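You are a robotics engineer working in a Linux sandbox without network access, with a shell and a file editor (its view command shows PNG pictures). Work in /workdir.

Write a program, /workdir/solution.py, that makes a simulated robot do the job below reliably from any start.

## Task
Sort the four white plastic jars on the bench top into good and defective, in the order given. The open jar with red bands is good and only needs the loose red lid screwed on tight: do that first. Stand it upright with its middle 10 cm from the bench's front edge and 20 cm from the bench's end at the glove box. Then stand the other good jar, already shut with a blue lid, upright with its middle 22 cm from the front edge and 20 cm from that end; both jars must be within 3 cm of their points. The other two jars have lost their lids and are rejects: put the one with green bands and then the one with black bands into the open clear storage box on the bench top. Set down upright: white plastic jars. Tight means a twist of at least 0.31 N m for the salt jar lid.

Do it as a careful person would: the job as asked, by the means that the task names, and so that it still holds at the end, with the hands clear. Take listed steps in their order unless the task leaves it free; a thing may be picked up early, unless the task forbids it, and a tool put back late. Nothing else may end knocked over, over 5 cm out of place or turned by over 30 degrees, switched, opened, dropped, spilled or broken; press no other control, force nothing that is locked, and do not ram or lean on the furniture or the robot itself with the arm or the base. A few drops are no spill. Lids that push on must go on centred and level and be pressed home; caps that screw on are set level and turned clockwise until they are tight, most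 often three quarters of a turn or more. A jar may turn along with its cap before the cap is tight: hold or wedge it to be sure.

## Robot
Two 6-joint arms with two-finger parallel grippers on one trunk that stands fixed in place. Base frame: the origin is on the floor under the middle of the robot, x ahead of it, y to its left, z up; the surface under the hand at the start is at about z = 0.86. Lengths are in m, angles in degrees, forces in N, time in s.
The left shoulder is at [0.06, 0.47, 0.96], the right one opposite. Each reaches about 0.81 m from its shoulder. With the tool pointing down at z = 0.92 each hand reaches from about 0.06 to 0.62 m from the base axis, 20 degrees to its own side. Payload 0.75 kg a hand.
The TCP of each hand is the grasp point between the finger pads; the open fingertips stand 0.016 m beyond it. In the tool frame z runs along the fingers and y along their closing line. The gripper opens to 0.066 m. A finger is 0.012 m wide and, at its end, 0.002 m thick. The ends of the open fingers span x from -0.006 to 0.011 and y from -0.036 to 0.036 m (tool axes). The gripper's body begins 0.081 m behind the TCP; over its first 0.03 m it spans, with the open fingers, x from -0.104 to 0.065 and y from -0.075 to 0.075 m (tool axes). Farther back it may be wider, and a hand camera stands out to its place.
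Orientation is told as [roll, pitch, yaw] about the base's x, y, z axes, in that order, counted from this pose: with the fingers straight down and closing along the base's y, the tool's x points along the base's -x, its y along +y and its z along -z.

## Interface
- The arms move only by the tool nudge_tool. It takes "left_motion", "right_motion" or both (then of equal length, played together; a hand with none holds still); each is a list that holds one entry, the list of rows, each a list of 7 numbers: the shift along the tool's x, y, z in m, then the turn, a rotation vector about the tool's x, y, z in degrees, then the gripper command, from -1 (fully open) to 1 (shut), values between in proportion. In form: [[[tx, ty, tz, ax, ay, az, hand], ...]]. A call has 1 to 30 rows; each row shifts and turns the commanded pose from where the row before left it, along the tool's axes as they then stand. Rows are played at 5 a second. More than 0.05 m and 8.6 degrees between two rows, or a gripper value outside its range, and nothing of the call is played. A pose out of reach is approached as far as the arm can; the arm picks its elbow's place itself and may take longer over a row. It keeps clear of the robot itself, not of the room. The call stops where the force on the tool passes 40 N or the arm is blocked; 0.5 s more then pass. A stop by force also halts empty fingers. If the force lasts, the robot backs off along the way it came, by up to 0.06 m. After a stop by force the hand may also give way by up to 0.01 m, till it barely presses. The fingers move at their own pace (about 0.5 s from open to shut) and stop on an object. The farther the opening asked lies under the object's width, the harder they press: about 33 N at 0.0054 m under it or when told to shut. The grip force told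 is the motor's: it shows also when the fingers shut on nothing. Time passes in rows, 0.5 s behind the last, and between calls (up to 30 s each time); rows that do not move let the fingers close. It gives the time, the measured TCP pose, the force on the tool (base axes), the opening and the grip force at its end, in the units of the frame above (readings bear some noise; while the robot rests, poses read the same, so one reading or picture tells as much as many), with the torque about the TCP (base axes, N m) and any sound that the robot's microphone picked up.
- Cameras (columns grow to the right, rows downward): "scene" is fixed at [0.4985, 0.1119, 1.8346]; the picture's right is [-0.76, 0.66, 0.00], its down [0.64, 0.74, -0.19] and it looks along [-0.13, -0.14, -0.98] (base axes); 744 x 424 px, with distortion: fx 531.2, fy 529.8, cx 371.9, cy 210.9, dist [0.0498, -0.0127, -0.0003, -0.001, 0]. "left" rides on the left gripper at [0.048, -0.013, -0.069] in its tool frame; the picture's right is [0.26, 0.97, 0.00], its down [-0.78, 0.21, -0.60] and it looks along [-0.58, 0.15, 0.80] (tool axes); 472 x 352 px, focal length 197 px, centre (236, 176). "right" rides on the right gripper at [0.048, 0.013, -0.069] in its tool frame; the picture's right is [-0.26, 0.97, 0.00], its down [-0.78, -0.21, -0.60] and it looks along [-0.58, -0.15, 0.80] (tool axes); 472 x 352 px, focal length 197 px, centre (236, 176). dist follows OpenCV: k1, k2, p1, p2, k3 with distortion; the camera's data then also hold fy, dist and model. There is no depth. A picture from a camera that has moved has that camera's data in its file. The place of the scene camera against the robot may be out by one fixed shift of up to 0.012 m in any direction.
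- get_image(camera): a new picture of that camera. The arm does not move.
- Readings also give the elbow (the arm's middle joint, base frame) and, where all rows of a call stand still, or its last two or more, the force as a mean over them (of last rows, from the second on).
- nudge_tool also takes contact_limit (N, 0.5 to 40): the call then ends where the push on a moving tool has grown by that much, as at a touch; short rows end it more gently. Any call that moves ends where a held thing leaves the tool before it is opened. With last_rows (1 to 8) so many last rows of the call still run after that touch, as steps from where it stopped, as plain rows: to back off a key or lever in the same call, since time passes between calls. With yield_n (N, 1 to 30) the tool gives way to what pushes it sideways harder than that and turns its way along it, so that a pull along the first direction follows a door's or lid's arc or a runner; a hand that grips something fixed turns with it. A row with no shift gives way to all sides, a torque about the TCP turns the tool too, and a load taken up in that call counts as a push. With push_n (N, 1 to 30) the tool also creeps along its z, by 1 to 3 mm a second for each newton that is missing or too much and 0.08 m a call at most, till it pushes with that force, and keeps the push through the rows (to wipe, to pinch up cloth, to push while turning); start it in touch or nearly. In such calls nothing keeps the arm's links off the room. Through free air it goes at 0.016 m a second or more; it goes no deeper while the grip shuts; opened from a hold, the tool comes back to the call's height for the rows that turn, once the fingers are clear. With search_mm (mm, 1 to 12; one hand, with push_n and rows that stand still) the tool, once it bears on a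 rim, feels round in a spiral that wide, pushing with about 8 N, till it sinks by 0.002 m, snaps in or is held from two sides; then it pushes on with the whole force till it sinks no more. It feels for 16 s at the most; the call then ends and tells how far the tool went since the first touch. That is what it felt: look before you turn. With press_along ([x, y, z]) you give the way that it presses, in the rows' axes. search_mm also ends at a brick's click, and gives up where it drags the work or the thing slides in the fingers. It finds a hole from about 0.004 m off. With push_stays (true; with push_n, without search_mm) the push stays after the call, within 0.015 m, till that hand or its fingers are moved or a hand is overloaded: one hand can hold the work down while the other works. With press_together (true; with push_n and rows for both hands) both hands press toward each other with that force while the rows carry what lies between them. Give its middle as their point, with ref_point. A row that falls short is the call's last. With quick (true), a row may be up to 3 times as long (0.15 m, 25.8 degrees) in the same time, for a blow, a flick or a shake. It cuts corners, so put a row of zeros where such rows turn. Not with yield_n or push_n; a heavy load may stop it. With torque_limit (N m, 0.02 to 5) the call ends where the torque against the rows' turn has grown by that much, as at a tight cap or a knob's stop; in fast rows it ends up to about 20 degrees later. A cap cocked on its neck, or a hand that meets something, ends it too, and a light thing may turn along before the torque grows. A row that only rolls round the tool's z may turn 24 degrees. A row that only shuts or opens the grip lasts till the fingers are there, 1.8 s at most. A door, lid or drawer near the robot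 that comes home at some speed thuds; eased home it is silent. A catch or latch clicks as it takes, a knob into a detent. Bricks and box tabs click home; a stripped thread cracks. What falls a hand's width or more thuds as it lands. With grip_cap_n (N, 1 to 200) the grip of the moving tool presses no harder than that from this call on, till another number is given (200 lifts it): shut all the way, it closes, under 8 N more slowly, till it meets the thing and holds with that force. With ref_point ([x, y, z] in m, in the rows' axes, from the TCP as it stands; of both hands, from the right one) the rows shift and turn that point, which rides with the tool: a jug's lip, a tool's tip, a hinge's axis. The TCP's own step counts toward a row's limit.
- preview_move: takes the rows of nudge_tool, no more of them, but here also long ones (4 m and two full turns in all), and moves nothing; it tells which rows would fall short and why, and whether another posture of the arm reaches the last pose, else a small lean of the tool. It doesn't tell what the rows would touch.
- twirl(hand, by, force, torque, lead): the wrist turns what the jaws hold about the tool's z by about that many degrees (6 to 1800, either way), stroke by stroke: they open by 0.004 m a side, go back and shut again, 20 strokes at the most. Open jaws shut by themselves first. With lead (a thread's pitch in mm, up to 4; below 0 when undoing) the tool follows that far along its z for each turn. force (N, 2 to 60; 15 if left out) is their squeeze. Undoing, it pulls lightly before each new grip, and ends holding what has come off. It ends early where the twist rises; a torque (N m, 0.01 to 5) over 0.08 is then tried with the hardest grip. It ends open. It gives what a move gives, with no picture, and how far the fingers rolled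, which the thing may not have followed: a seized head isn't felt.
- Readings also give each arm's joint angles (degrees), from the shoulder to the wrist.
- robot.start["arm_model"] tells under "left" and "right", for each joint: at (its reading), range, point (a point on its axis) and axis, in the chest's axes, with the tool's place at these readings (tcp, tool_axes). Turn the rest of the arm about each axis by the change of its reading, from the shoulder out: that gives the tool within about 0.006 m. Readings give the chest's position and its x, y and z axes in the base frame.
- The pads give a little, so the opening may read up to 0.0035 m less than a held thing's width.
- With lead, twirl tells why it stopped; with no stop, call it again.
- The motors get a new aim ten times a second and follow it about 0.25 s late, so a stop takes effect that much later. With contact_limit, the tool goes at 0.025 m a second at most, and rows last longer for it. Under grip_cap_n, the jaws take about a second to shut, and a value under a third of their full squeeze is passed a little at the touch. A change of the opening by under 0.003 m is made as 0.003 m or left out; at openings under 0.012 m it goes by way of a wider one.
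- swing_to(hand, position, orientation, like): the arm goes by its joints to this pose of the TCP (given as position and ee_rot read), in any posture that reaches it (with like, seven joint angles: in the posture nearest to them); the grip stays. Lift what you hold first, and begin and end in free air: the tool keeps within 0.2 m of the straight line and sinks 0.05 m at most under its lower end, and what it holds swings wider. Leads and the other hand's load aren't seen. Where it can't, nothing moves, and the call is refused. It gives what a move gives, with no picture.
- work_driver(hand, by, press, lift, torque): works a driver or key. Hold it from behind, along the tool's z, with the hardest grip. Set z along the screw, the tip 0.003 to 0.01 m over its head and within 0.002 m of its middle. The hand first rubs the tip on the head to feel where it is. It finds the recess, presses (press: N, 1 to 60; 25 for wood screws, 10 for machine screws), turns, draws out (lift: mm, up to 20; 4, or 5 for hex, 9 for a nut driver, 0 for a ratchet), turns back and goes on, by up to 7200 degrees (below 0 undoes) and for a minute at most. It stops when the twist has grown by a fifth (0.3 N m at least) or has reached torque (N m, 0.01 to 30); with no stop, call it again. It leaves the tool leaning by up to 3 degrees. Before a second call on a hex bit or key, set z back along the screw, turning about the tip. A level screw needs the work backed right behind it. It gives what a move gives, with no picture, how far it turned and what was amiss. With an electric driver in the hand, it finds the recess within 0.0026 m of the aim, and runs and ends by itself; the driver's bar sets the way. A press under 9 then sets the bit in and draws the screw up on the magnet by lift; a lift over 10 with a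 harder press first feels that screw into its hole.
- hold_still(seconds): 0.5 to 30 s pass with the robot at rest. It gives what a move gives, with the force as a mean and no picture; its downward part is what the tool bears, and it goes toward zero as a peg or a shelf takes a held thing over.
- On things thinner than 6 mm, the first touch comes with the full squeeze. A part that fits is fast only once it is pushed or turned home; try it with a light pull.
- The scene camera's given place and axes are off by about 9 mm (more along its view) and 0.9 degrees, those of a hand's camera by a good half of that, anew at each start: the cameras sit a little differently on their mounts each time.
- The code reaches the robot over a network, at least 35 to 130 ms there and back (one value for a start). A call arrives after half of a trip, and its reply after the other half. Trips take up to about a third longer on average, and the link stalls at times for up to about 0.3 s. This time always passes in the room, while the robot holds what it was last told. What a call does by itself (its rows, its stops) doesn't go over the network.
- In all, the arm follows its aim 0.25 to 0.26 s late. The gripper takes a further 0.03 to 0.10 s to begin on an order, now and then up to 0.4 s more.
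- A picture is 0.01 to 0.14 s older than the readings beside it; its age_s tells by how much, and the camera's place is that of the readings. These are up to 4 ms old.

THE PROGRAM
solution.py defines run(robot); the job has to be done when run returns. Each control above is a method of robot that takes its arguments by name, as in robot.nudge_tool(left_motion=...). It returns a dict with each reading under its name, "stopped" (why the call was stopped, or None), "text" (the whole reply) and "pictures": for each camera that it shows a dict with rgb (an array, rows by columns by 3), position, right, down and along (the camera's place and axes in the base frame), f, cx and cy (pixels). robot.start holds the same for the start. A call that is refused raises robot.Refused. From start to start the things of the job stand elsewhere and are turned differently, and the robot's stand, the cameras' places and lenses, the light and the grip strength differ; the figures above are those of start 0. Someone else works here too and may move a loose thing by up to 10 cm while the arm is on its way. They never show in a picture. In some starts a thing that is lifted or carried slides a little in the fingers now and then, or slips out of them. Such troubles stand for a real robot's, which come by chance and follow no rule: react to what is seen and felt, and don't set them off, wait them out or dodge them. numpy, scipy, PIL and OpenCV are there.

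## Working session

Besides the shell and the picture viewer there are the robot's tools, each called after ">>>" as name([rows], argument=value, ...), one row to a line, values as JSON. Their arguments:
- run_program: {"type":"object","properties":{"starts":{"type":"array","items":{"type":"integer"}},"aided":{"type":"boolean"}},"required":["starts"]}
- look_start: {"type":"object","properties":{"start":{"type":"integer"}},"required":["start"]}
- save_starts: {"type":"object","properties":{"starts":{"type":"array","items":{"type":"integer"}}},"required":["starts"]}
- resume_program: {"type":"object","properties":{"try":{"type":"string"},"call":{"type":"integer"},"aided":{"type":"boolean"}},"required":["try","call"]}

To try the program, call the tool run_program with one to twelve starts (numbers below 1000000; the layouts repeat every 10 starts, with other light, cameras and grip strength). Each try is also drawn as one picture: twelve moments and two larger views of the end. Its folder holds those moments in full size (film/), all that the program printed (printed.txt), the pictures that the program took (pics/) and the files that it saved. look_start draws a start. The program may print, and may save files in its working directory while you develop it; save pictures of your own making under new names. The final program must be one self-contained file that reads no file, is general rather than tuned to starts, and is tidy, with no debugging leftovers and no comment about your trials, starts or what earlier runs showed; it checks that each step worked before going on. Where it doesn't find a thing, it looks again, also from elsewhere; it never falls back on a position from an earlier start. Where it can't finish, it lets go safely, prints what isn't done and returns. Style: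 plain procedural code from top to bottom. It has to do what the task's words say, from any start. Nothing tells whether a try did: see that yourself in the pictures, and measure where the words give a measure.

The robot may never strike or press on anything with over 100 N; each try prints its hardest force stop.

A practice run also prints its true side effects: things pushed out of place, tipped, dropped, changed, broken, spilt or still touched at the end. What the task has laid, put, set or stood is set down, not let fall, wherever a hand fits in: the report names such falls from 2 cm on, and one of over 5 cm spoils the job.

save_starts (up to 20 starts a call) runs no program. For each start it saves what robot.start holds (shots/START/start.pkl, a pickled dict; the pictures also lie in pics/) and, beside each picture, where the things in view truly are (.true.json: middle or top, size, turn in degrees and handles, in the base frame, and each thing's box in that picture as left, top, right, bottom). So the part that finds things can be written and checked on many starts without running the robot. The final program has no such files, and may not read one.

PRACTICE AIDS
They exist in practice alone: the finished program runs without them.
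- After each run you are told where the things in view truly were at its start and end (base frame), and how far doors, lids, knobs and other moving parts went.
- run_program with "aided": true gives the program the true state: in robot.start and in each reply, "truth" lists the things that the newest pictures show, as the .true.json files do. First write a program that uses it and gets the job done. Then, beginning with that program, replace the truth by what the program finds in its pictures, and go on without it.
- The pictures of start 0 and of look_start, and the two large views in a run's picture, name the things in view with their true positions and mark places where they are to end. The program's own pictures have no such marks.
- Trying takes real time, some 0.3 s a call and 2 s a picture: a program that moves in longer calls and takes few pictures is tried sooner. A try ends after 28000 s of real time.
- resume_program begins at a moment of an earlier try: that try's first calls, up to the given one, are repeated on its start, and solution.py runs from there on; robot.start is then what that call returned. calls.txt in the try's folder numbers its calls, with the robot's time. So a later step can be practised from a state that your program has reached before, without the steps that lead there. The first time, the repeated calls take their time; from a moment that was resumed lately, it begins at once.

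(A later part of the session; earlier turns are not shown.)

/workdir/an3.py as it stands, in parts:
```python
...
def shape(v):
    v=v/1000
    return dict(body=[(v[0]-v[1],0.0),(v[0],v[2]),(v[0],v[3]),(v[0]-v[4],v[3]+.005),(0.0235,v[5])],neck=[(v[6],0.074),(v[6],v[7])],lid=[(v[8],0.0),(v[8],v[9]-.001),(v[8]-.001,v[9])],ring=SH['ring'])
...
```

```bash
cd /workdir; cat src/d_clear.py src/g_survey.py src/j_cap.py
```

```text
# ---------------------------------------------------------------- clearance

# The hand as spheres (x, y, z, radius) in tool axes; a finger's y is counted from its gripping face.
FINGER_SPHERES = np.array([(3, 1, 11, 5), (2, 4, -2, 8), (7, 9, -19, 10), (-7, 9, -19, 10), (15, 15, -39, 13),
                           (-15, 15, -39, 13), (14, 17, -61, 14), (-14, 17, -61, 14)]) / 1000
FINGER_ROOTS = [5, 7, 13, 15]
BODY_SPHERES = np.array([(x, y, -91, 17) for x in (-10, 10) for y in (-63, -42, -21, 0, 21, 42, 63)]
                        + [(x, y, z, 17) for x, z in ((-88, -110), (-80, -126), (-66, -120)) for y in (-9, 9)]
                        + [(-45, 0, -124, 16), (34, 0, -90, 11)]
                        + [(0, 0, -122, 31), (0, 0, -160, 34), (0, 0, -200, 38)]) / 1000
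FOREARM_SPHERES = [(0.17, 0.037), (0.33, 0.035), (0.5, 0.028), (0.67, 0.028), (0.83, 0.034), (1.0, 0.045)]
UPPER_ARM_SPHERES = [(0.25, 0.05), (0.5, 0.05), (0.75, 0.05), (1.0, 0.07)]
# What is built onto the bench, as low and high corners counted from the bench's corner at the glove box.
FURNITURE = [((0.07, 0.015, 0), (1, 1, 1.2)),               # glove box
             ((0.42, -0.30, 0), (1, 0.02, 0.6)),            # airlock and its panel
             ((0.383, -0.265, 0.145), (0.43, -0.02, 0.185)),  # valve handles
             ((0.331, -0.37, 0.23), (0.49, -0.35, 0.25)),   # handle of the door clamp
             ((0.425, -0.365, 0.08), (1, -0.29, 0.45)),     # airlock door
             ((0.53, -0.40, 0.1), (1, -0.30, 0.4)),         # its handle
             ((0.40, -1.03, 0), (1, -0.79, 0.09)),          # balance
             ((0.49, -1.03, 0), (1, -0.79, 0.4)),           # its draught shield
             ((0.51, -0.79, 0), (0.65, -0.64, 0.1))]        # vial rack


def arm_spheres(world, hand, q, opening):
    """Centres and radii of spheres that cover an arm, the fingers first, for an array of joint vectors."""
    tcp, axes, wrist, elbow = true_tool(world, hand, q)
    finger = FINGER_SPHERES + [0, opening / 2, 0, 0]
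    lens = world["mount"][hand][0] + arm_errors(world, hand)[12:15]
    spheres = np.r_[finger, finger * [1, -1, 1, 1], BODY_SPHERES, [np.r_[lens + [0.002, 0, -0.011], 0.015]]]
    centres = [tcp[..., None, :] + spheres[:, :3] @ np.swapaxes(axes, -1, -2)]
    radii = [spheres[:, 3]]
    for start, end, chain in ((wrist, elbow, FOREARM_SPHERES), (elbow, world["shoulder"][hand], UPPER_ARM_SPHERES)):
        shares, sizes = np.array(chain).T
        centres.append(start[..., None, :] + shares[:, None] * (end - start)[..., None, :])
        radii.append(sizes)
    return np.concatenate(centres, axis=-2), np.concatenate(radii)


def blocks(world, skip):
    """The furniture and the box's walls as (origin, axes, low corner, high corner)."""
    found = []
    if world["corner"] is not None:
        origin, axes = np.r_[world["corner"][:2], BENCH_Z], turn(2, world["corner"][2])
        found += [(origin, axes, np.array(low), np.array(high)) for low, high in FURNITURE]
    if "box" in world["slot"] and "box" not in skip:
        origin, axes = pose_in(world, world["slot"]["box"])
        x, y = BOX[:2]
        for side in (1, -1):
            for low in ((x - 0.006, -y, 0), (-x, y - 0.006, 0)):
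                ends = np.array([low, BOX]) * [side, side, 1]
                found.append((origin, axes, ends.min(axis=0), ends.max(axis=0)))
    return found


def room_gaps(world, centres, radii, skip):
    """Each sphere's distance from the furniture and from the things that are not to be skipped."""
    gaps = np.full(centres.shape[:-1], 1.0)
    for origin, axes, low, high in blocks(world, skip):
        local = (centres - origin) @ axes
        gaps = np.minimum(gaps, length(np.maximum(np.maximum(low - local, local - high), 0)))
    for name in things(world):
        if name != "box" and name not in skip:
            offset = centres - place_of(world, name)
            for radius, top in [(0.0255, 0.016)] if name == "lid" else [(0.03, 0.068), (0.0255, 0.096)]:
                beside, above = length(offset[..., :2]) - radius, offset[..., 2] - top
                gaps = np.minimum(gaps, np.hypot(np.maximum(beside, 0), np.maximum(above, 0)))
    return gaps - radii


def other_hand(hand):
    return HANDS[1 - HANDS.index(hand)]


def clearance(world, hand, q, skip=(), other=None):
    """The arm's least distance from anything, for an array of joint vectors; -1 where the joints can't be so.
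    The other arm is taken as it stands, at the joints given as other, or left out if other is False."""
    q = np.asarray(q)
    limits = world["limits"][hand]
    valid = ((q > limits[:, 0] + 4 * DEG) & (q < limits[:, 1] - 4 * DEG)).all(axis=-1) & (q[..., 2] > 20 * DEG)
    centres, radii = arm_spheres(world, hand, q[valid], FULL_OPENING)
    gaps = room_gaps(world, centres, radii, skip)
    above = centres[..., :-1, 2] - radii[:-1] - BENCH_Z + 0.008
    above[..., :2 * len(FINGER_SPHERES)] += 0.015
    own = length(centres[..., :-10, :2] - world["shoulder"][hand][:2]) - radii[:-10] - 0.08
    least = np.min([gaps.min(axis=-1), above.min(axis=-1), own.min(axis=-1)], axis=0)
    if other is not False:
        idle = other_hand(hand)
        others, sizes = arm_spheres(world, idle, world["q"][idle] if other is None else other, world["opening"][idle])
        between = (centres ** 2).sum(axis=-1)[..., None] + (others ** 2).sum(axis=-1) - 2 * centres @ others.T
        least = np.minimum(least, (np.sqrt(np.maximum(between, 0)) - radii[:, None] - sizes).min(axis=(-1, -2)))
    result = np.full(q.shape[:-1], -1.0)
    result[valid] = least
    return result


# ---------------------------------------------------------------- the survey

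STRAIGHT_AHEAD = (0.45, 0.0, BENCH_Z)


def viewpoints(world, hand, target, again):
    """Joint vectors high over the bench's front from which the hand's camera sees the target,
    and the left one the bench's end. When looking again they face other ways."""
    side = np.sign(world["shoulder"][hand][1])
    for reach, waist, height, tilt, aside in ((0.38, 58, 0.29, 0, 15), (0.45, 48, 0.21, -5, -20),
                                              (0.50, 68, 0.22, 18, 20), (0.35, 40, 0.25, 12, -5)):
        tcp = np.r_[world["shoulder"][hand][:2] + reach * turn(2, -side * waist * DEG)[:2, 0], BENCH_Z + height]
        heading = np.arctan2(target[1] - tcp[1], target[0] + 0.05 - tcp[0])
        heading += side * (-20 - aside if again else aside) * DEG
        choices = true_joints(world, hand, tcp, aim((tilt + np.arange(0, 30, 5)) * DEG, heading), 1)
        yield from choices[clearance(world, hand, choices) > 0.04][:1]
    if hand == "left":
        for place, heading in (((0.24, 0.28, 0.3), 40), ((0.30, 0.36, 0.27), 15))[:1 + again]:
            yield true_joints(world, hand, np.array(place) + BENCH_Z * UP, aim(0, heading * DEG), 1)


def see_fingers(world, view):
    """Measures, once for each hand, how its camera sits against its fingertips."""
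    if view["camera"] not in world["fingers seen"]:
        if take_in(world, dict(view, frame=np.eye(3)), ["fingers"])["fingers"] > 0.5:
            world["fingers seen"].append(view["camera"])
            hide_robot(world, view)


def glimpse(world, view, name, least):
    """Searches one view for the thing, and notes its rough place if it stands out with at least that score."""
    place, score = search(world, [view], name)
    if score > least:
        note_place(world, name, place, 0.015)


def locate(world, views, name):
    """Fits the thing at up to three of its likeliest places and keeps the best, if two views bear it out."""
    world["slot"].pop(name, None)
    tried, best, chosen = [], 0.6, {}
    while len(tried) < 3 and best < 0.75:
        place, score = search(world, views, name, besides=tried)
        if score < 0.35:
            break
        tried.append(place)
        candidate = dict(world, slot=dict(world["slot"]), seen=list(world["seen"]))
        note_place(candidate, name, place, 0.005)
        share = sorted([0] + [take_in(candidate, view, [name]).get(name, 0) for view in views[::-1]])[-2]
        if share > best:
            best, chosen = share, candidate
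    world.update(chosen)


def move_contents(world):
    """Moves the places of the jars in the box along with it."""
    new = spot_of(world, "box")
    for name, (place, old) in world["boxed"].items():
        swing = turn(2, wrap(2 * (new[2] - old[2])) / 2)[:2, :2]
        note_place(world, name, new[:2] + swing @ (place[:2] - old[:2]))


def survey(world, names, again=False):
    """Looks over the bench for the named things and the bench's corner, with the scene camera and each empty hand."""
    hands = [hand for hand in HANDS if not world["held"] or world["held"]["hand"] != hand]
    for hand in hands:
        park(world, hand)
    for name in names:
        forget(world, name)
    bright = [name for name in ("lid", "blue", "salt", "green") if name in names]
    views = [look(world, "scene")]
    for name in bright:
        glimpse(world, views[0], name, 0.72)
    take_in(world, views[0], things(world))
    hints = [world["last seen"][name] for name in names if name in world["last seen"]]
    middle = np.mean(hints or [place_of(world, name) for name in things(world)] or [STRAIGHT_AHEAD], axis=0)
    sightings = []
    for hand in hands:
        for q in viewpoints(world, hand, middle, again):
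            travel(world, hand, q)
            views.append(look(world, hand))
            see_fingers(world, views[-1])
            for name in bright if len(things(world)) < 2 else ():
                if name not in things(world):
                    glimpse(world, views[-1], name, 0.8)
            sightings.append(take_in(world, views[-1], things(world)))
        park(world, hand)
    if world["corner"] is None:
        corner, score = find_corner(world, views)
        world["corner"] = corner if score > 0.3 else None
    for name in names:
        if sum(shares.get(name, 0) > 0.6 for shares in sightings) < 2:
            locate(world, views, name)
    if "box" in names and "box" in things(world):
        world["box view"] = views[0]
        move_contents(world)
    unseen = [name for name in names if name not in things(world)]
    if (unseen or world["corner"] is None) and not again:
        survey(world, unseen, True)


def watch_box(world):
    """The scene camera alone hardly finds the clear box, but it shows when the box's outline has gone from its place.
    The box is then looked for anew; if in vain, its old place is still kept clear of."""
    view, earlier = look(world, "scene"), world["box view"]
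    for edge in outlines(world, view, ["box"]):
        before, now = (contrast(each, "box", edge["pixels"], edge["normals"], 1.5) for each in (earlier, view))
        clear = (before > 0.3) & in_sight(earlier, edge["pixels"])
        if clear.sum() > 15 and np.mean(now[clear] < 0.4 * before[clear]) > 0.35:
            survey(world, ["box"])
            if "box" not in things(world):
                world["slot"]["box"], world["box view"] = edge["slot"], view
                raise Lost("box")


def see_held(world, view):
    """Checks how the held thing sits in the fingers, if the view is that hand's, and marks the pixels that it covers.
    A measured seat is given up only for one that fits clearly better."""
    held = world["held"]
    if view["camera"] == held["hand"]:
        name, before = held["name"], world["slot"]["held"]
        close = dict(view, frame=held["frame"], pivot=held["height"])
        still = shares_found(measure(close, outlines(world, close, [name]), 2)).get(name, 0) * held["measured"]
        if still < 0.75:
            slid = np.r_[world["x"][before[:3]] - 0.002 * UP, 0, 0, 0]
            add_unknowns(world, "held", slid, [0.002, 0.0007, 0.004, DEG, 1.8 * DEG, 1e-5])
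            least = max(0.7, still + 0.2)
            if take_in(world, close, [name], least).get(name, 0) > least:
                held["measured"] = True
            else:
                world["slot"]["held"] = before
    foot, axes = held_pose(world)
    corners = np.concatenate([points for points, _ in solids(world, held["name"], 24)])
    cover(view["hidden"], project(view, camera_pose(world, view), foot + 1.05 * corners @ axes.T)[0])


def follow_up(world, views, name):
    """Looks around the old place of a thing that does not fit the first view.
    Returns whether that view shows where it is after all."""
    old, before = spot_of(world, name), world["slot"][name]
    place, score = search(world, views, name, old)
    stayed = suitability(world, views, name, old[None])[0]
    moved = length(place[:2] - old[:2]) > 0.015 and score > stayed + 0.2
    for view in views if score > 0.55 else ():
        if moved or view["camera"] != "scene":
            note_place(world, name, place, 0.006)
            if take_in(world, view, [name], 0.7).get(name, 0) > 0.7:
                if name == "box":
                    move_contents(world)
                return view is views[0]
    world["slot"][name] = before
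    return not moved and max(stayed, suitability(world, views[:1], name, old[None])[0]) > 0.6


def inspect(world, camera, wanted=None):
    """Takes a picture, brings the estimate up to date and follows things that have been moved.
    The wanted thing is measured afresh; returns whether it was seen."""
    views = [look(world, camera)]
    if wanted:
        gripped = not world["held"] and max(world["grip"].values()) > 0
        note_place(world, wanted, spot_of(world, wanted), 0.003, gripped)
    shares = take_in(world, views[0], things(world))
    seen = shares.get(wanted, 0) > 0.5
    for name in things(world):
        if name not in world["boxed"] and shares.get(name, name != wanted) <= 0.5:
            if camera != "scene" and len(views) == 1:
                views.append(look(world, "scene"))
            seen |= follow_up(world, views, name) and name == wanted
    if wanted in world["boxed"] and not seen:
        place, score = search(world, views[:1], wanted, spot_of(world, wanted))
        seen = score > 0.55 and length(place[:2] - place_of(world, wanted)[:2]) < 0.025
    return seen


# ---------------------------------------------------------------- screwing the lid on

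STROKE = 90 * DEG
LEAST_THREAD = 150 * DEG
CAP_GRIP = 0.095
ROLLS = np.arange(-170, 171, 10) * DEG


def plan_tightening(world, site, margin):
    """The cheapest way for one hand to hold the jar at the site from the side
    while the other turns its lid from above, or None."""
    plans, skip = [], ("salt", "lid")
    tilt, bend, heading = (grid.ravel() for grid in np.meshgrid(np.array([76, 78]) * DEG, BENDS, HEADINGS))
    for holder in HANDS:
        capper = other_hand(holder)
        above = np.array([true_joints(world, capper, site + (CAP_GRIP + GRIP_POINT[2] + lift) * UP, aim(0, 0), 1)
                          for lift in (0, 0.05)])
        rolled = np.repeat(above[:, None], len(ROLLS), axis=1)
        rolled[..., 5] = ROLLS
        if not np.isfinite(strain(world, capper, rolled, skip, margin)).any(axis=1).all():
            continue
        holds = np.array([grip_joints(world, holder, site + BODY_GRIP * UP, tilt, heading, bend, back)
                          for back in (0, HOVER / 2, HOVER)])
        costs = strain(world, holder, holds, skip, margin).max(axis=0)
        for k in np.argsort(costs)[:min(8, np.isfinite(costs).sum())]:
            turning = strain(world, capper, rolled, skip, 0.7 * margin, holds[0, k]).max(axis=0)
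            windows = np.lib.stride_tricks.sliding_window_view(turning, round(STROKE / (10 * DEG)) + 1).max(axis=1)
            if np.isfinite(windows).any():
                plans.append({"cost": costs[k] + windows.min(), "heading": above[0, 5] - ROLLS[windows.argmin()],
                              "holder": holder, "hold": (tilt[k], heading[k], bend[k])})
    return min(plans, key=lambda plan: plan["cost"], default=None)


def make_room(world, margin):
    """Moves the salt jar if both hands can't work on it with that margin where it stands."""
    place = place_of(world, "salt")
    if plan_tightening(world, place, margin) is None:
        sites = [(plan_tightening(world, site, 1.0), site) for site in free_spots(world, "salt", place)[:200]]
        sites = [(plan["cost"] + 4 * length(site - place), site) for plan, site in sites if plan]
        if not sites:
            raise Trouble("there is no place where both hands get at the jar with red bands")
        bring(world, "salt", min(sites, key=lambda entry: entry[0])[1])


def roll(world, hand, angle, rows, **options):
    """Turns the wrist's last joint alone and counts how far the lid goes along.
    Returns whether the call ended at its torque limit."""
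    before = world["q"][hand][5]
    path = world["aim"][hand] + np.linspace(0, angle, rows + 1)[1:, None] * np.eye(6)[5]
    stopped = follow(world, hand, path, **options)
    if world["grip"][hand] > 0:
        world["screwed"] += world["q"][hand][5] - before
    if stopped and "torque" not in stopped:
        raise Trouble(f"the {hand} hand was stopped: {stopped}")
    return bool(stopped)


def screw(world, hand):
    """Turns the lid clockwise, stroke by stroke, until the wrist has felt it tight several times.
    A lid that binds too early is taken to be cocked, and is turned back and gripped anew."""
    tcp, axes = true_tool(world, hand, world["aim"][hand])[:2]
    first, felt = world["aim"][hand][5], 0
    for _ in range(9):
        set_grip(world, hand, 0)
        if not 0.044 < world["opening"][hand] < 0.055:
            raise Trouble("the fingers did not close on the red lid")
        move_to(world, hand, tcp - 0.0015 * UP, axes, 0.003, tries=0)
        snug = roll(world, hand, STROKE, 30, torque_limit=0.2)
        while snug and felt < 6 and world["q"][hand][5] - first < STROKE + 6 * DEG:
            roll(world, hand, 1.5 * DEG, 1)
            twist = world["reply"][hand + "_ft_torque"][2]
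            felt += (twist > 0.4) + 2 * (twist > 0.55)
            if twist > 0.33 and world["screwed"] < LEAST_THREAD:
                snug, felt = roll(world, hand, first - world["aim"][hand][5], 12), 0
        if felt >= 6:
            return
        set_grip(world, hand, FULL_OPENING)
        roll(world, hand, first - world["aim"][hand][5], 12)
        move_to(world, hand, tcp, axes, 0.001)
    raise Trouble("the red lid does not get tight")


def tighten(world):
    """One hand holds the jar by its body while the other screws the lid tight."""
    plan = plan_tightening(world, place_of(world, "salt"), 0.75)
    if plan is None:
        raise Trouble("both hands can't get at the jar with red bands")
    holder, capper = plan["holder"], other_hand(plan["holder"])
    park(world, capper)
    reach_for(world, holder, "salt", BODY_GRIP * UP, *plan["hold"], stages=(HOVER, 0.045, 0.015, 0))
    set_grip(world, holder, 0)
    if not 0.054 < world["opening"][holder] < 0.063:
        raise Trouble("the fingers did not close on the jar with red bands")
    on_axis = aim(0, plan["heading"]) @ [0.002, 0, 0]
    reach_for(world, capper, "salt", CAP_GRIP * UP + on_axis, 0, plan["heading"], 1, stages=(0.05, 0.03, 0))
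    screw(world, capper)
    world["lids"]["salt"] = LID_SHUT
    back_off(world, capper)
    park(world, capper)
    back_off(world, holder)
    if not inspect(world, holder, "salt"):
        raise Lost("salt")
```

```bash
cd /workdir; cat > solution.py <<'EOF'
def run(robot):
    for k in range(4):
        for cam in ("scene","right"):
            r=robot.get_image(camera=cam)
            for t in r.get("truth",[]):
                if "carbon" in str(t): print(k,cam,t)
        h=robot.hold_still(seconds=0.5)
        print(h["right_position"],h["right_opening"],h["text"][-200:])
EOF
```

```text
(no output)
```

>>> resume_program(try="039_start518", call=364, aided=true)

```text
start 518: the program ran to its end; ended at 423 s after 12 calls; force stops 0; side effects: none; picture: runs/040_start518/film.png
truly, at the start (base frame, m): salt jar middle [0.42, 0.195, 0.906], turned 80.0 degrees; front strip of the bench top [0.37, -0.5, 0.86], turned -90.0 degrees; alumina jar middle [0.592, 0.177, 0.906], turned 118.0 degrees; zirconia jar middle [0.625, 0.019, 0.906], turned -156.0 degrees; top storage box middle [0.355, -0.239, 0.911], turned -3.0 degrees; carbon black jar middle [0.443, 0.008, 0.906], turned -99.0 degrees; salt jar lid middle [0.376, 0.11, 0.868], turned -90.0 degrees; airlock door clamp middle [0.643, 0.195, 1.1], turned to -0.0 degrees (shut 0.0, open 90.0); argon refill valve middle [0.633, 0.347, 1.025], turned to -0.0 degrees (shut 0.0, open 90.0); alumina jar lid middle [0.592, 0.177, 0.948], turned 118.0 degrees; teaspoon middle [0.54, -0.37, 0.867], turned -86.0 degrees; vacuum valve middle [0.633, 0.482, 1.025], turned to -0.0 degrees (shut 0.0, open 90.0); box lamp button middle [0.657, 0.347, 0.925], slid to -0.0 (shut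 0.0, open 0.002); sponge middle [0.646, 0.29, 0.877]; balance tare button middle [0.652, -0.4, 0.917], slid to -0.0 (shut 0.0, open 0.002)
truly, at the end (base frame, m): salt jar middle [0.332, 0.348, 0.906], turned 80.0 degrees; front strip of the bench top [0.37, -0.5, 0.86], turned -90.0 degrees; alumina jar middle [0.453, 0.349, 0.906], turned 168.0 degrees; zirconia jar middle [0.374, -0.196, 0.91], turned -176.0 degrees; top storage box middle [0.355, -0.239, 0.911], turned -3.0 degrees; carbon black jar middle [0.601, -0.186, 0.89], turned -31.0 degrees; salt jar lid middle [0.332, 0.348, 0.949], turned 9.0 degrees; vial cap middle [0.77, -0.12, 0.92], turned -104.0 degrees; vial cap middle [0.77, -0.151, 0.92], turned -96.0 degrees; vial middle [0.77, -0.12, 0.893], turned -104.0 degrees; vial middle [0.77, -0.151, 0.893], turned -96.0 degrees; vial cap middle [0.77, -0.182, 0.92], turned -88.0 degrees; vial cap middle [0.804, -0.12, 0.956], turned -72.0 degrees; vial cap middle [0.77, -0.213, 0.956], turned -80.0 degrees; airlock door clamp middle [0.643, 0.195, 1.1], turned to -0.0 degrees (shut 0.0, open 90.0); vial middle [0.77, -0.182, 0.893], turned -88.0 degrees
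truly, parts that move: airlock door clamp turns from 0 (shut) to 90 (open) degrees: -0 at the start, -0 to -0 on the way, -0 at the end; argon refill valve turns from 0 (shut) to 90 (open) degrees: -0 at the start, -0 to -0 on the way, -0 at the end; vacuum valve turns from 0 (shut) to 90 (open) degrees: -0 at the start, -0 to -0 on the way, -0 at the end; box lamp button slides from 0 (shut) to 2 (open) mm: -0 at the start, -0 to -0 on the way, -0 at the end; balance tare button slides from 0 (shut) to 2 (open) mm: -0 at the start, -0 to -0 on the way, -0 at the end; vacuum pump button slides from 0 (shut) to 2 (open) mm: -0 at the start, -0 to -0 on the way, -0 at the end; airlock door turns from 0 (shut) to 100 (open) degrees: 0 at the start, 0 to 0 on the way, 0 at the end
0 scene {'name': 'carbon black jar', 'centre': [0.53, -0.143, 0.89], 'size': [0.06, 0.06, 0.093], 'yaw': 149.0, 'tilt': 90, 'foot_top_z': [0.858, 0.922]}
0 right {'name': 'carbon black jar', 'centre': [0.538, -0.148, 0.89], 'size': [0.06, 0.06, 0.093], 'yaw': 149.0, 'tilt': 90, 'foot_top_z': [0.854, 0.926]}
[0.5149, -0.0537, 0.9995] 0.012 
right_joint angles: [43.7, 33.1, 0.0, 58.5, -4.4, 57.5, 3.6]
right_elbow: [0.215, -0.322, 1.1789]
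chest position: [0.0, 0.0001, 0.9601]
chest axes: [[1.0, 0.0, 0.0], [0.0, 1.0, 0.0], [0.0, 0.0, 1.0]]
1 scene {'name': 'carbon black jar', 'centre': [0.59, -0.179, 0.89], 'size': [0.06, 0.06, 0.093], 'yaw': -31.0, 'tilt': 90, 'foot_top_z': [0.848, 0.932]}
1 right {'name': 'carbon black jar', 'centre': [0.593, -0.181, 0.89], 'size': [0.06, 0.06, 0.093], 'yaw': -31.0, 'tilt': 90, 'foot_top_z': [0.848, 0.932]}
[0.5138, -0.054, 0.9992] 0.0001 
right_joint angles: [43.7, 33.1, 0.0, 58.5, -4.2, 57.8, 3.6]
right_elbow: [0.215, -0.322, 1.1789]
chest position: [0.0, 0.0001, 0.9601]
chest axes: [[1.0, 0.0, 0.0], [0.0, 1.0, 0.0], [0.0, 0.0, 1.0]]
2 scene {'name': 'carbon black jar', 'centre': [0.601, -0.186, 0.89], 'size': [0.06, 0.06, 0.093], 'yaw': -31.0, 'tilt': 90, 'foot_top_z': [0.85, 0.93]}
2 right {'name': 'carbon black jar', 'centre': [0.601, -0.186, 0.89], 'size': [0.06, 0.06, 0.093], 'yaw': -31.0, 'tilt': 90, 'foot_top_z': [0.85, 0.93]}
[0.5138, -0.0539, 0.9992] 0.0001 
right_joint angles: [43.7, 33.1, 0.0, 58.4, -4.2, 57.8, 3.6]
right_elbow: [0.215, -0.322, 1.1789]
chest position: [0.0, 0.0001, 0.9601]
chest axes: [[1.0, 0.0, 0.0], [0.0, 1.0, 0.0], [0.0, 0.0, 1.0]]
3 scene {'name': 'carbon black jar', 'centre': [0.601, -0.186, 0.89], 'size': [0.06, 0.06, 0.093], 'yaw': -31.0, 'tilt': 90, 'foot_top_z': [0.85, 0.93]}
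3 right {'name': 'carbon black jar', 'centre': [0.601, -0.186, 0.89], 'size': [0.06, 0.06, 0.093], 'yaw': -31.0, 'tilt': 90, 'foot_top_z': [0.85, 0.93]}
[0.5139, -0.0538, 0.9993] 0.0001 
right_joint angles: [43.7, 33.2, 0.0, 58.4, -4.2, 57.8, 3.6]
right_elbow: [0.215, -0.322, 1.1789]
chest position: [0.0, 0.0001, 0.9601]
chest axes: [[1.0, 0.0, 0.0], [0.0, 1.0, 0.0], [0.0, 0.0, 1.0]]
```

```bash
cd /workdir; cat dbg.py; cat off.py; cat build.sh; ls runs/039_start518/pics | grep png | awk -F_ '$1>=366 && $1<=420' | tr '\n' ' '
```

```text
# ---- dev only
import pickle,time
np.set_printoptions(precision=1,suppress=True,linewidth=200,floatmode='fixed',sign=' ')
NAMES={'salt jar':'salt','salt jar lid':'lid','alumina jar':'blue','zirconia jar':'green','carbon black jar':'black','top storage box':'box'}
LOG=open('dbg.txt','w'); TRUTH={}; SHOTS=[]; FORCES=[]; DUMPS=[]
def say(*a): print(*a,file=LOG,flush=True)
def true_of(n): return '' if n not in TRUTH else 'TRUE %s yaw %.0f tilt %.1f'%(np.array(TRUTH[n]['centre'])*1e3,TRUTH[n]['yaw'],TRUTH[n]['tilt'])
def look(world,camera):
    if not world['at rest']: call(world,'hold_still',seconds=0.5)
    r=world['robot'].get_image(camera=camera); p=r['pictures'][camera]; TRUTH.clear()
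    for t in r.get('truth') or []:
        if t['name'] in NAMES: TRUTH[NAMES[t['name']]]=t
    view=make_view(world,camera,p); view['rgb']=p['rgb']; world['pic']=p
    if world['held']:
        snap=bare(world); see_held(world,view); h=world['held']
        if camera==h['hand']:
            foot,ax=held_pose(world); cl=dict(make_view(world,camera,p),frame=h['frame'],pivot=h['height']); now=shares_found(measure(cl,outlines(world,cl,[h['name']]),2)).get(h['name'],0)
            say('   held',h['name'],'%.2f'%now,world['x'][world['slot']['held']]*([1e3]*3+[1/DEG]*3),'open %.1f'%(world['opening'][camera]*1e3),'mid',(foot+ax[:,2]*(.008 if h['name']=='lid' else .0465))*1e3,'tilt %.1f'%(np.arccos(ax[2,2])/DEG),true_of(h['name']))
            if now<0.5: keep(snap,camera,'held')
    return view
def bare(world):
    w=dict(world); w.pop('robot'); w.pop('box view'); w['reply']={a:b for a,b in w['reply'].items() if a not in('truth','pictures')}; return pickle.dumps(w)
def keep(snap,camera,what):
    if len(DUMPS)<12: DUMPS.append(1); pickle.dump((snap,camera,what),open('f%03d.pkl'%len(SHOTS),'wb'))
_take_in=take_in
def take_in(world,view,names,least=0.5):
    snap=bare(world) if world.get('wanted') in names and 'frame' not in view and len(names)>1 else None
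    rgb=view.pop('rgb'); sh=_take_in(world,view,names,least); view['rgb']=rgb
    if world['corner'] is not None and names!=['fingers'] and (len(names)>1 or 'frame' in view or world['reply']['clock']>45):
        im=cv2.resize(rgb[:,:,::-1],None,fx=1.5,fy=1.5,interpolation=cv2.INTER_CUBIC)
        for e in measure(view,outlines(world,view,names),2):
            for p,g in zip(e['pixels'],e['good']): cv2.circle(im,tuple(((p+.5)*1.5-.5).round().astype(int).tolist()),1,(0,255,0) if g else (255,0,255),-1)
        SHOTS.append(1); cv2.imwrite('v%03d.jpg'%len(SHOTS),im); say('  v%03d'%len(SHOTS),'%.1fs'%world['reply']['clock'],view['camera'],'held' if 'frame' in view else '',{k:round(float(x),2) for k,x in sh.items()})
    if snap and sh.get(world['wanted'],0)<0.62: keep(snap,view['camera'],world['wanted'])
    return sh
_inspect=inspect
def inspect(world,camera,wanted=None):
    world['wanted']=wanted; p0=wanted and place_of(world,wanted); r=_inspect(world,camera,wanted); world['wanted']=None
    if wanted: say('   wanted',wanted,r,place_of(world,wanted)*1e3,'change',(place_of(world,wanted)-p0)*1e3,world['x'][world['slot'][wanted][3:5]]/DEG,true_of(wanted))
    return r
_settle=settle
def settle(world,hand,within=0.001,tries=8):
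    def err(): return (true_tool(world,hand,world['q'][hand])[0]-true_tool(world,hand,world['aim'][hand])[0])*1e3
    e0=err(); t0=world['reply']['clock']; m=_settle(world,hand,within,tries); say('  settle',hand,e0,'->',err(),'%.1fs'%(world['reply']['clock']-t0),(world['q'][hand]-world['aim'][hand])/DEG); return m
def state(world,tag):
    r=world['reply']; out=[tag,'%.1fs'%r['clock'],(r.get('stopped') or '')[:70]]
    for h in HANDS:
        if np.abs(world['q'][h]-home(h)).max()>6*DEG: out+=[h[0],tool_now(world,h)[0]*1e3,'q3 %.0f q6 %.0f'%(world['q'][h][2]/DEG,world['q'][h][5]/DEG),'F',np.array(r[h+'_force']),'T',np.array(r[h+'_ft_torque'])*100,'o %.1f g %.0f'%(r[h+'_opening']*1e3,r[h+'_grasp_force'])]
    say(*out)
def traced(f):
    def g(world,*a,**k):
        say('>',f.__name__,'%.1fs'%world['reply']['clock'],[x*1e3 if isinstance(x,np.ndarray) else x for x in a if not isinstance(x,(dict,list))] if f.__name__!='pick_up' else (a[0],a[1],round(TILTS[a[2][0]]/DEG),int(BENDS[a[2][1]]),round(HEADINGS[a[2][2]]/DEG)))
        try: return f(world,*a,**k)
        except Exception as e:
            state(world,'!! '+f.__name__+' '+repr(e)[:90])
            if 'no way' in repr(e) or 'no free' in repr(e): keep(bare(world),None,'plan')
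            raise
    return g
for n in 'pick_up put_down tighten survey free_hands back_off look_into_box seat_lid'.split(): globals()[n]=traced(globals()[n])
_search=search
def search(world,views,name,near=None,besides=()):
    r=_search(world,views,name,near,besides)
    if near is None and len(views)>1: say('   locate',name,'%.2f'%r[1],r[0][:2]*1e3)
    if near is not None: say('   search',name,'old %.2f new %.2f'%(suitability(world,views,name,near[None])[0],r[1]),near[:2]*1e3,r[0][:2]*1e3,'MOVED?' if length(near[:2]-r[0][:2])>.015 and r[1]>.55 else '')
    return r
_wb=watch_box
def watch_box(world):
    view,earlier=make_view(world,'scene',world['robot'].get_image(camera='scene')['pictures']['scene']),world['box view']
    if world['at rest'] or True:
        see_held(world,view)
        for edge in outlines(world,view,['box']):
            before,now=(contrast(each,'box',edge['pixels'],edge['normals'],1.5) for each in (earlier,view)); clear=(before>0.3)&in_sight(earlier,edge['pixels'])
            say('   faded %.2f of %d'%(np.mean(now[clear]<.4*before[clear]) if clear.any() else 0,clear.sum()))
    return _wb(world)
_roll=roll
def roll(world,hand,angle,rows,**k):
    s=_roll(world,hand,angle,rows,**k); r=world['reply']; say('    roll',rows,'q6 %.0f'%(world['q'][hand][5]/DEG),tool_now(world,hand)[0]*1e3,'Tz %.2f open %.1f'%(r[hand+'_ft_torque'][2],r[hand+'_opening']*1e3),s); return s
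_sink=sink
def sink(world,target,short):
    e0=(held_pose(world)[0]-target)*1e3; r=_sink(world,target,short); say('   sink',world['held']['name'],r,e0,'->',(held_pose(world)[0]-target)*1e3,'to',target*1e3); return r
_note=note_readings
def note_readings(world,r):
    _note(world,r); FORCES.extend((world['q'][h][2]/DEG,length(np.array(r[h+'_force']))) for h in HANDS)
    if r.get('stopped') and 'torque grew' not in r['stopped']: state(world,'STOP')
    for l in r.get('text','').split('\n'):
        if 'sound' in l or 'heard' in l: say('   SOUND',l)
_run=run
def run(robot):
    global new_world
    kept=[]; _nw=new_world
    def new_world(r): kept.append(_nw(r)); return kept[0]
    try: _run(robot)
    finally: say('END',{n:place_of(kept[0],n)*1e3 for n in things(kept[0])},'screwed %.0f'%(kept[0]['screwed']/DEG)); open('end.pkl','wb').write(bare(kept[0])); np.save('forces.npy',FORCES)
import pickle,json,sys,time,types,glob
src=''.join(open(f).read() for f in sorted(glob.glob('src/[a-y]_*.py')))
exec(compile(src,'lib','exec'))
np.set_printoptions(precision=1,suppress=True,linewidth=200,floatmode='fixed',sign=' ')
NAMES={'salt jar':'salt','salt jar lid':'lid','alumina jar':'blue','zirconia jar':'green','carbon black jar':'black','top storage box':'box'}
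CORNER={0:(.28,.45),1:(.23,.55),2:(.28,.45),3:(.28,.5),4:(.23,.45),5:(.23,.45),6:(.38,.45),7:(.23,.55),8:(.23,.55),9:(.23,.55)}
def truth_of(L): return {NAMES[t['name']]:np.array(t['centre'][:2]+[t['yaw']*DEG]) for t in L if t['name'] in NAMES}
def layout(s): return truth_of(json.load(open(f'shots/{s%10}/pics/000_scene.true.json'))['things'])
def overlay(world,view,rgb,names=None,k=2):
    im=cv2.resize(rgb[:,:,::-1],None,fx=k,fy=k,interpolation=cv2.INTER_CUBIC)
    for e in measure(view,outlines(world,view,names or things(world)),2):
        for p,g in zip(e['pixels'],e['good']): cv2.circle(im,tuple(((p+.5)*k-.5).round().astype(int).tolist()),1,(0,255,0) if g else (255,0,255),-1)
    return im
cd /workdir; cat src/*.py $@ > solution.py; python3 -c "import ast;ast.parse(open('solution.py').read())"
366_right.png 370_right.png 371_scene.png 377_scene.png 381_right.png 385_right.png 393_scene.png 395_scene.png 396_scene.png 397_right.png 404_scene.png 408_left.png 411_left.png 415_left.png 419_left.png 
```

```bash
cd /workdir; ls runs/039_start518/pics | grep png | awk -F_ '$1>=396 && $1<=470' | tr '\n' ' '; python3 - <<'EOF'
import cv2,numpy as np
ims=[cv2.imread(f'/workdir/runs/039_start518/v{k:03d}.jpg') for k in (72,78,79,80,81,76)]
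ims=[cv2.resize(i,(560,418)) if i.shape[1]<1000 else cv2.resize(i[:,130:982],(560,418)) for i in ims]
cv2.imwrite('/workdir/tmp/a.png',np.vstack([np.hstack(ims[:3]),np.hstack(ims[3:])]))
EOF
```

```text
396_scene.png 397_right.png 404_scene.png 408_left.png 411_left.png 415_left.png 419_left.png 423_left.png 430_right.png 433_right.png 437_right.png 441_right.png 445_scene.png 449_left.png 452_left.png 455_left.png 458_left.png 462_left.png 465_left.png 
```

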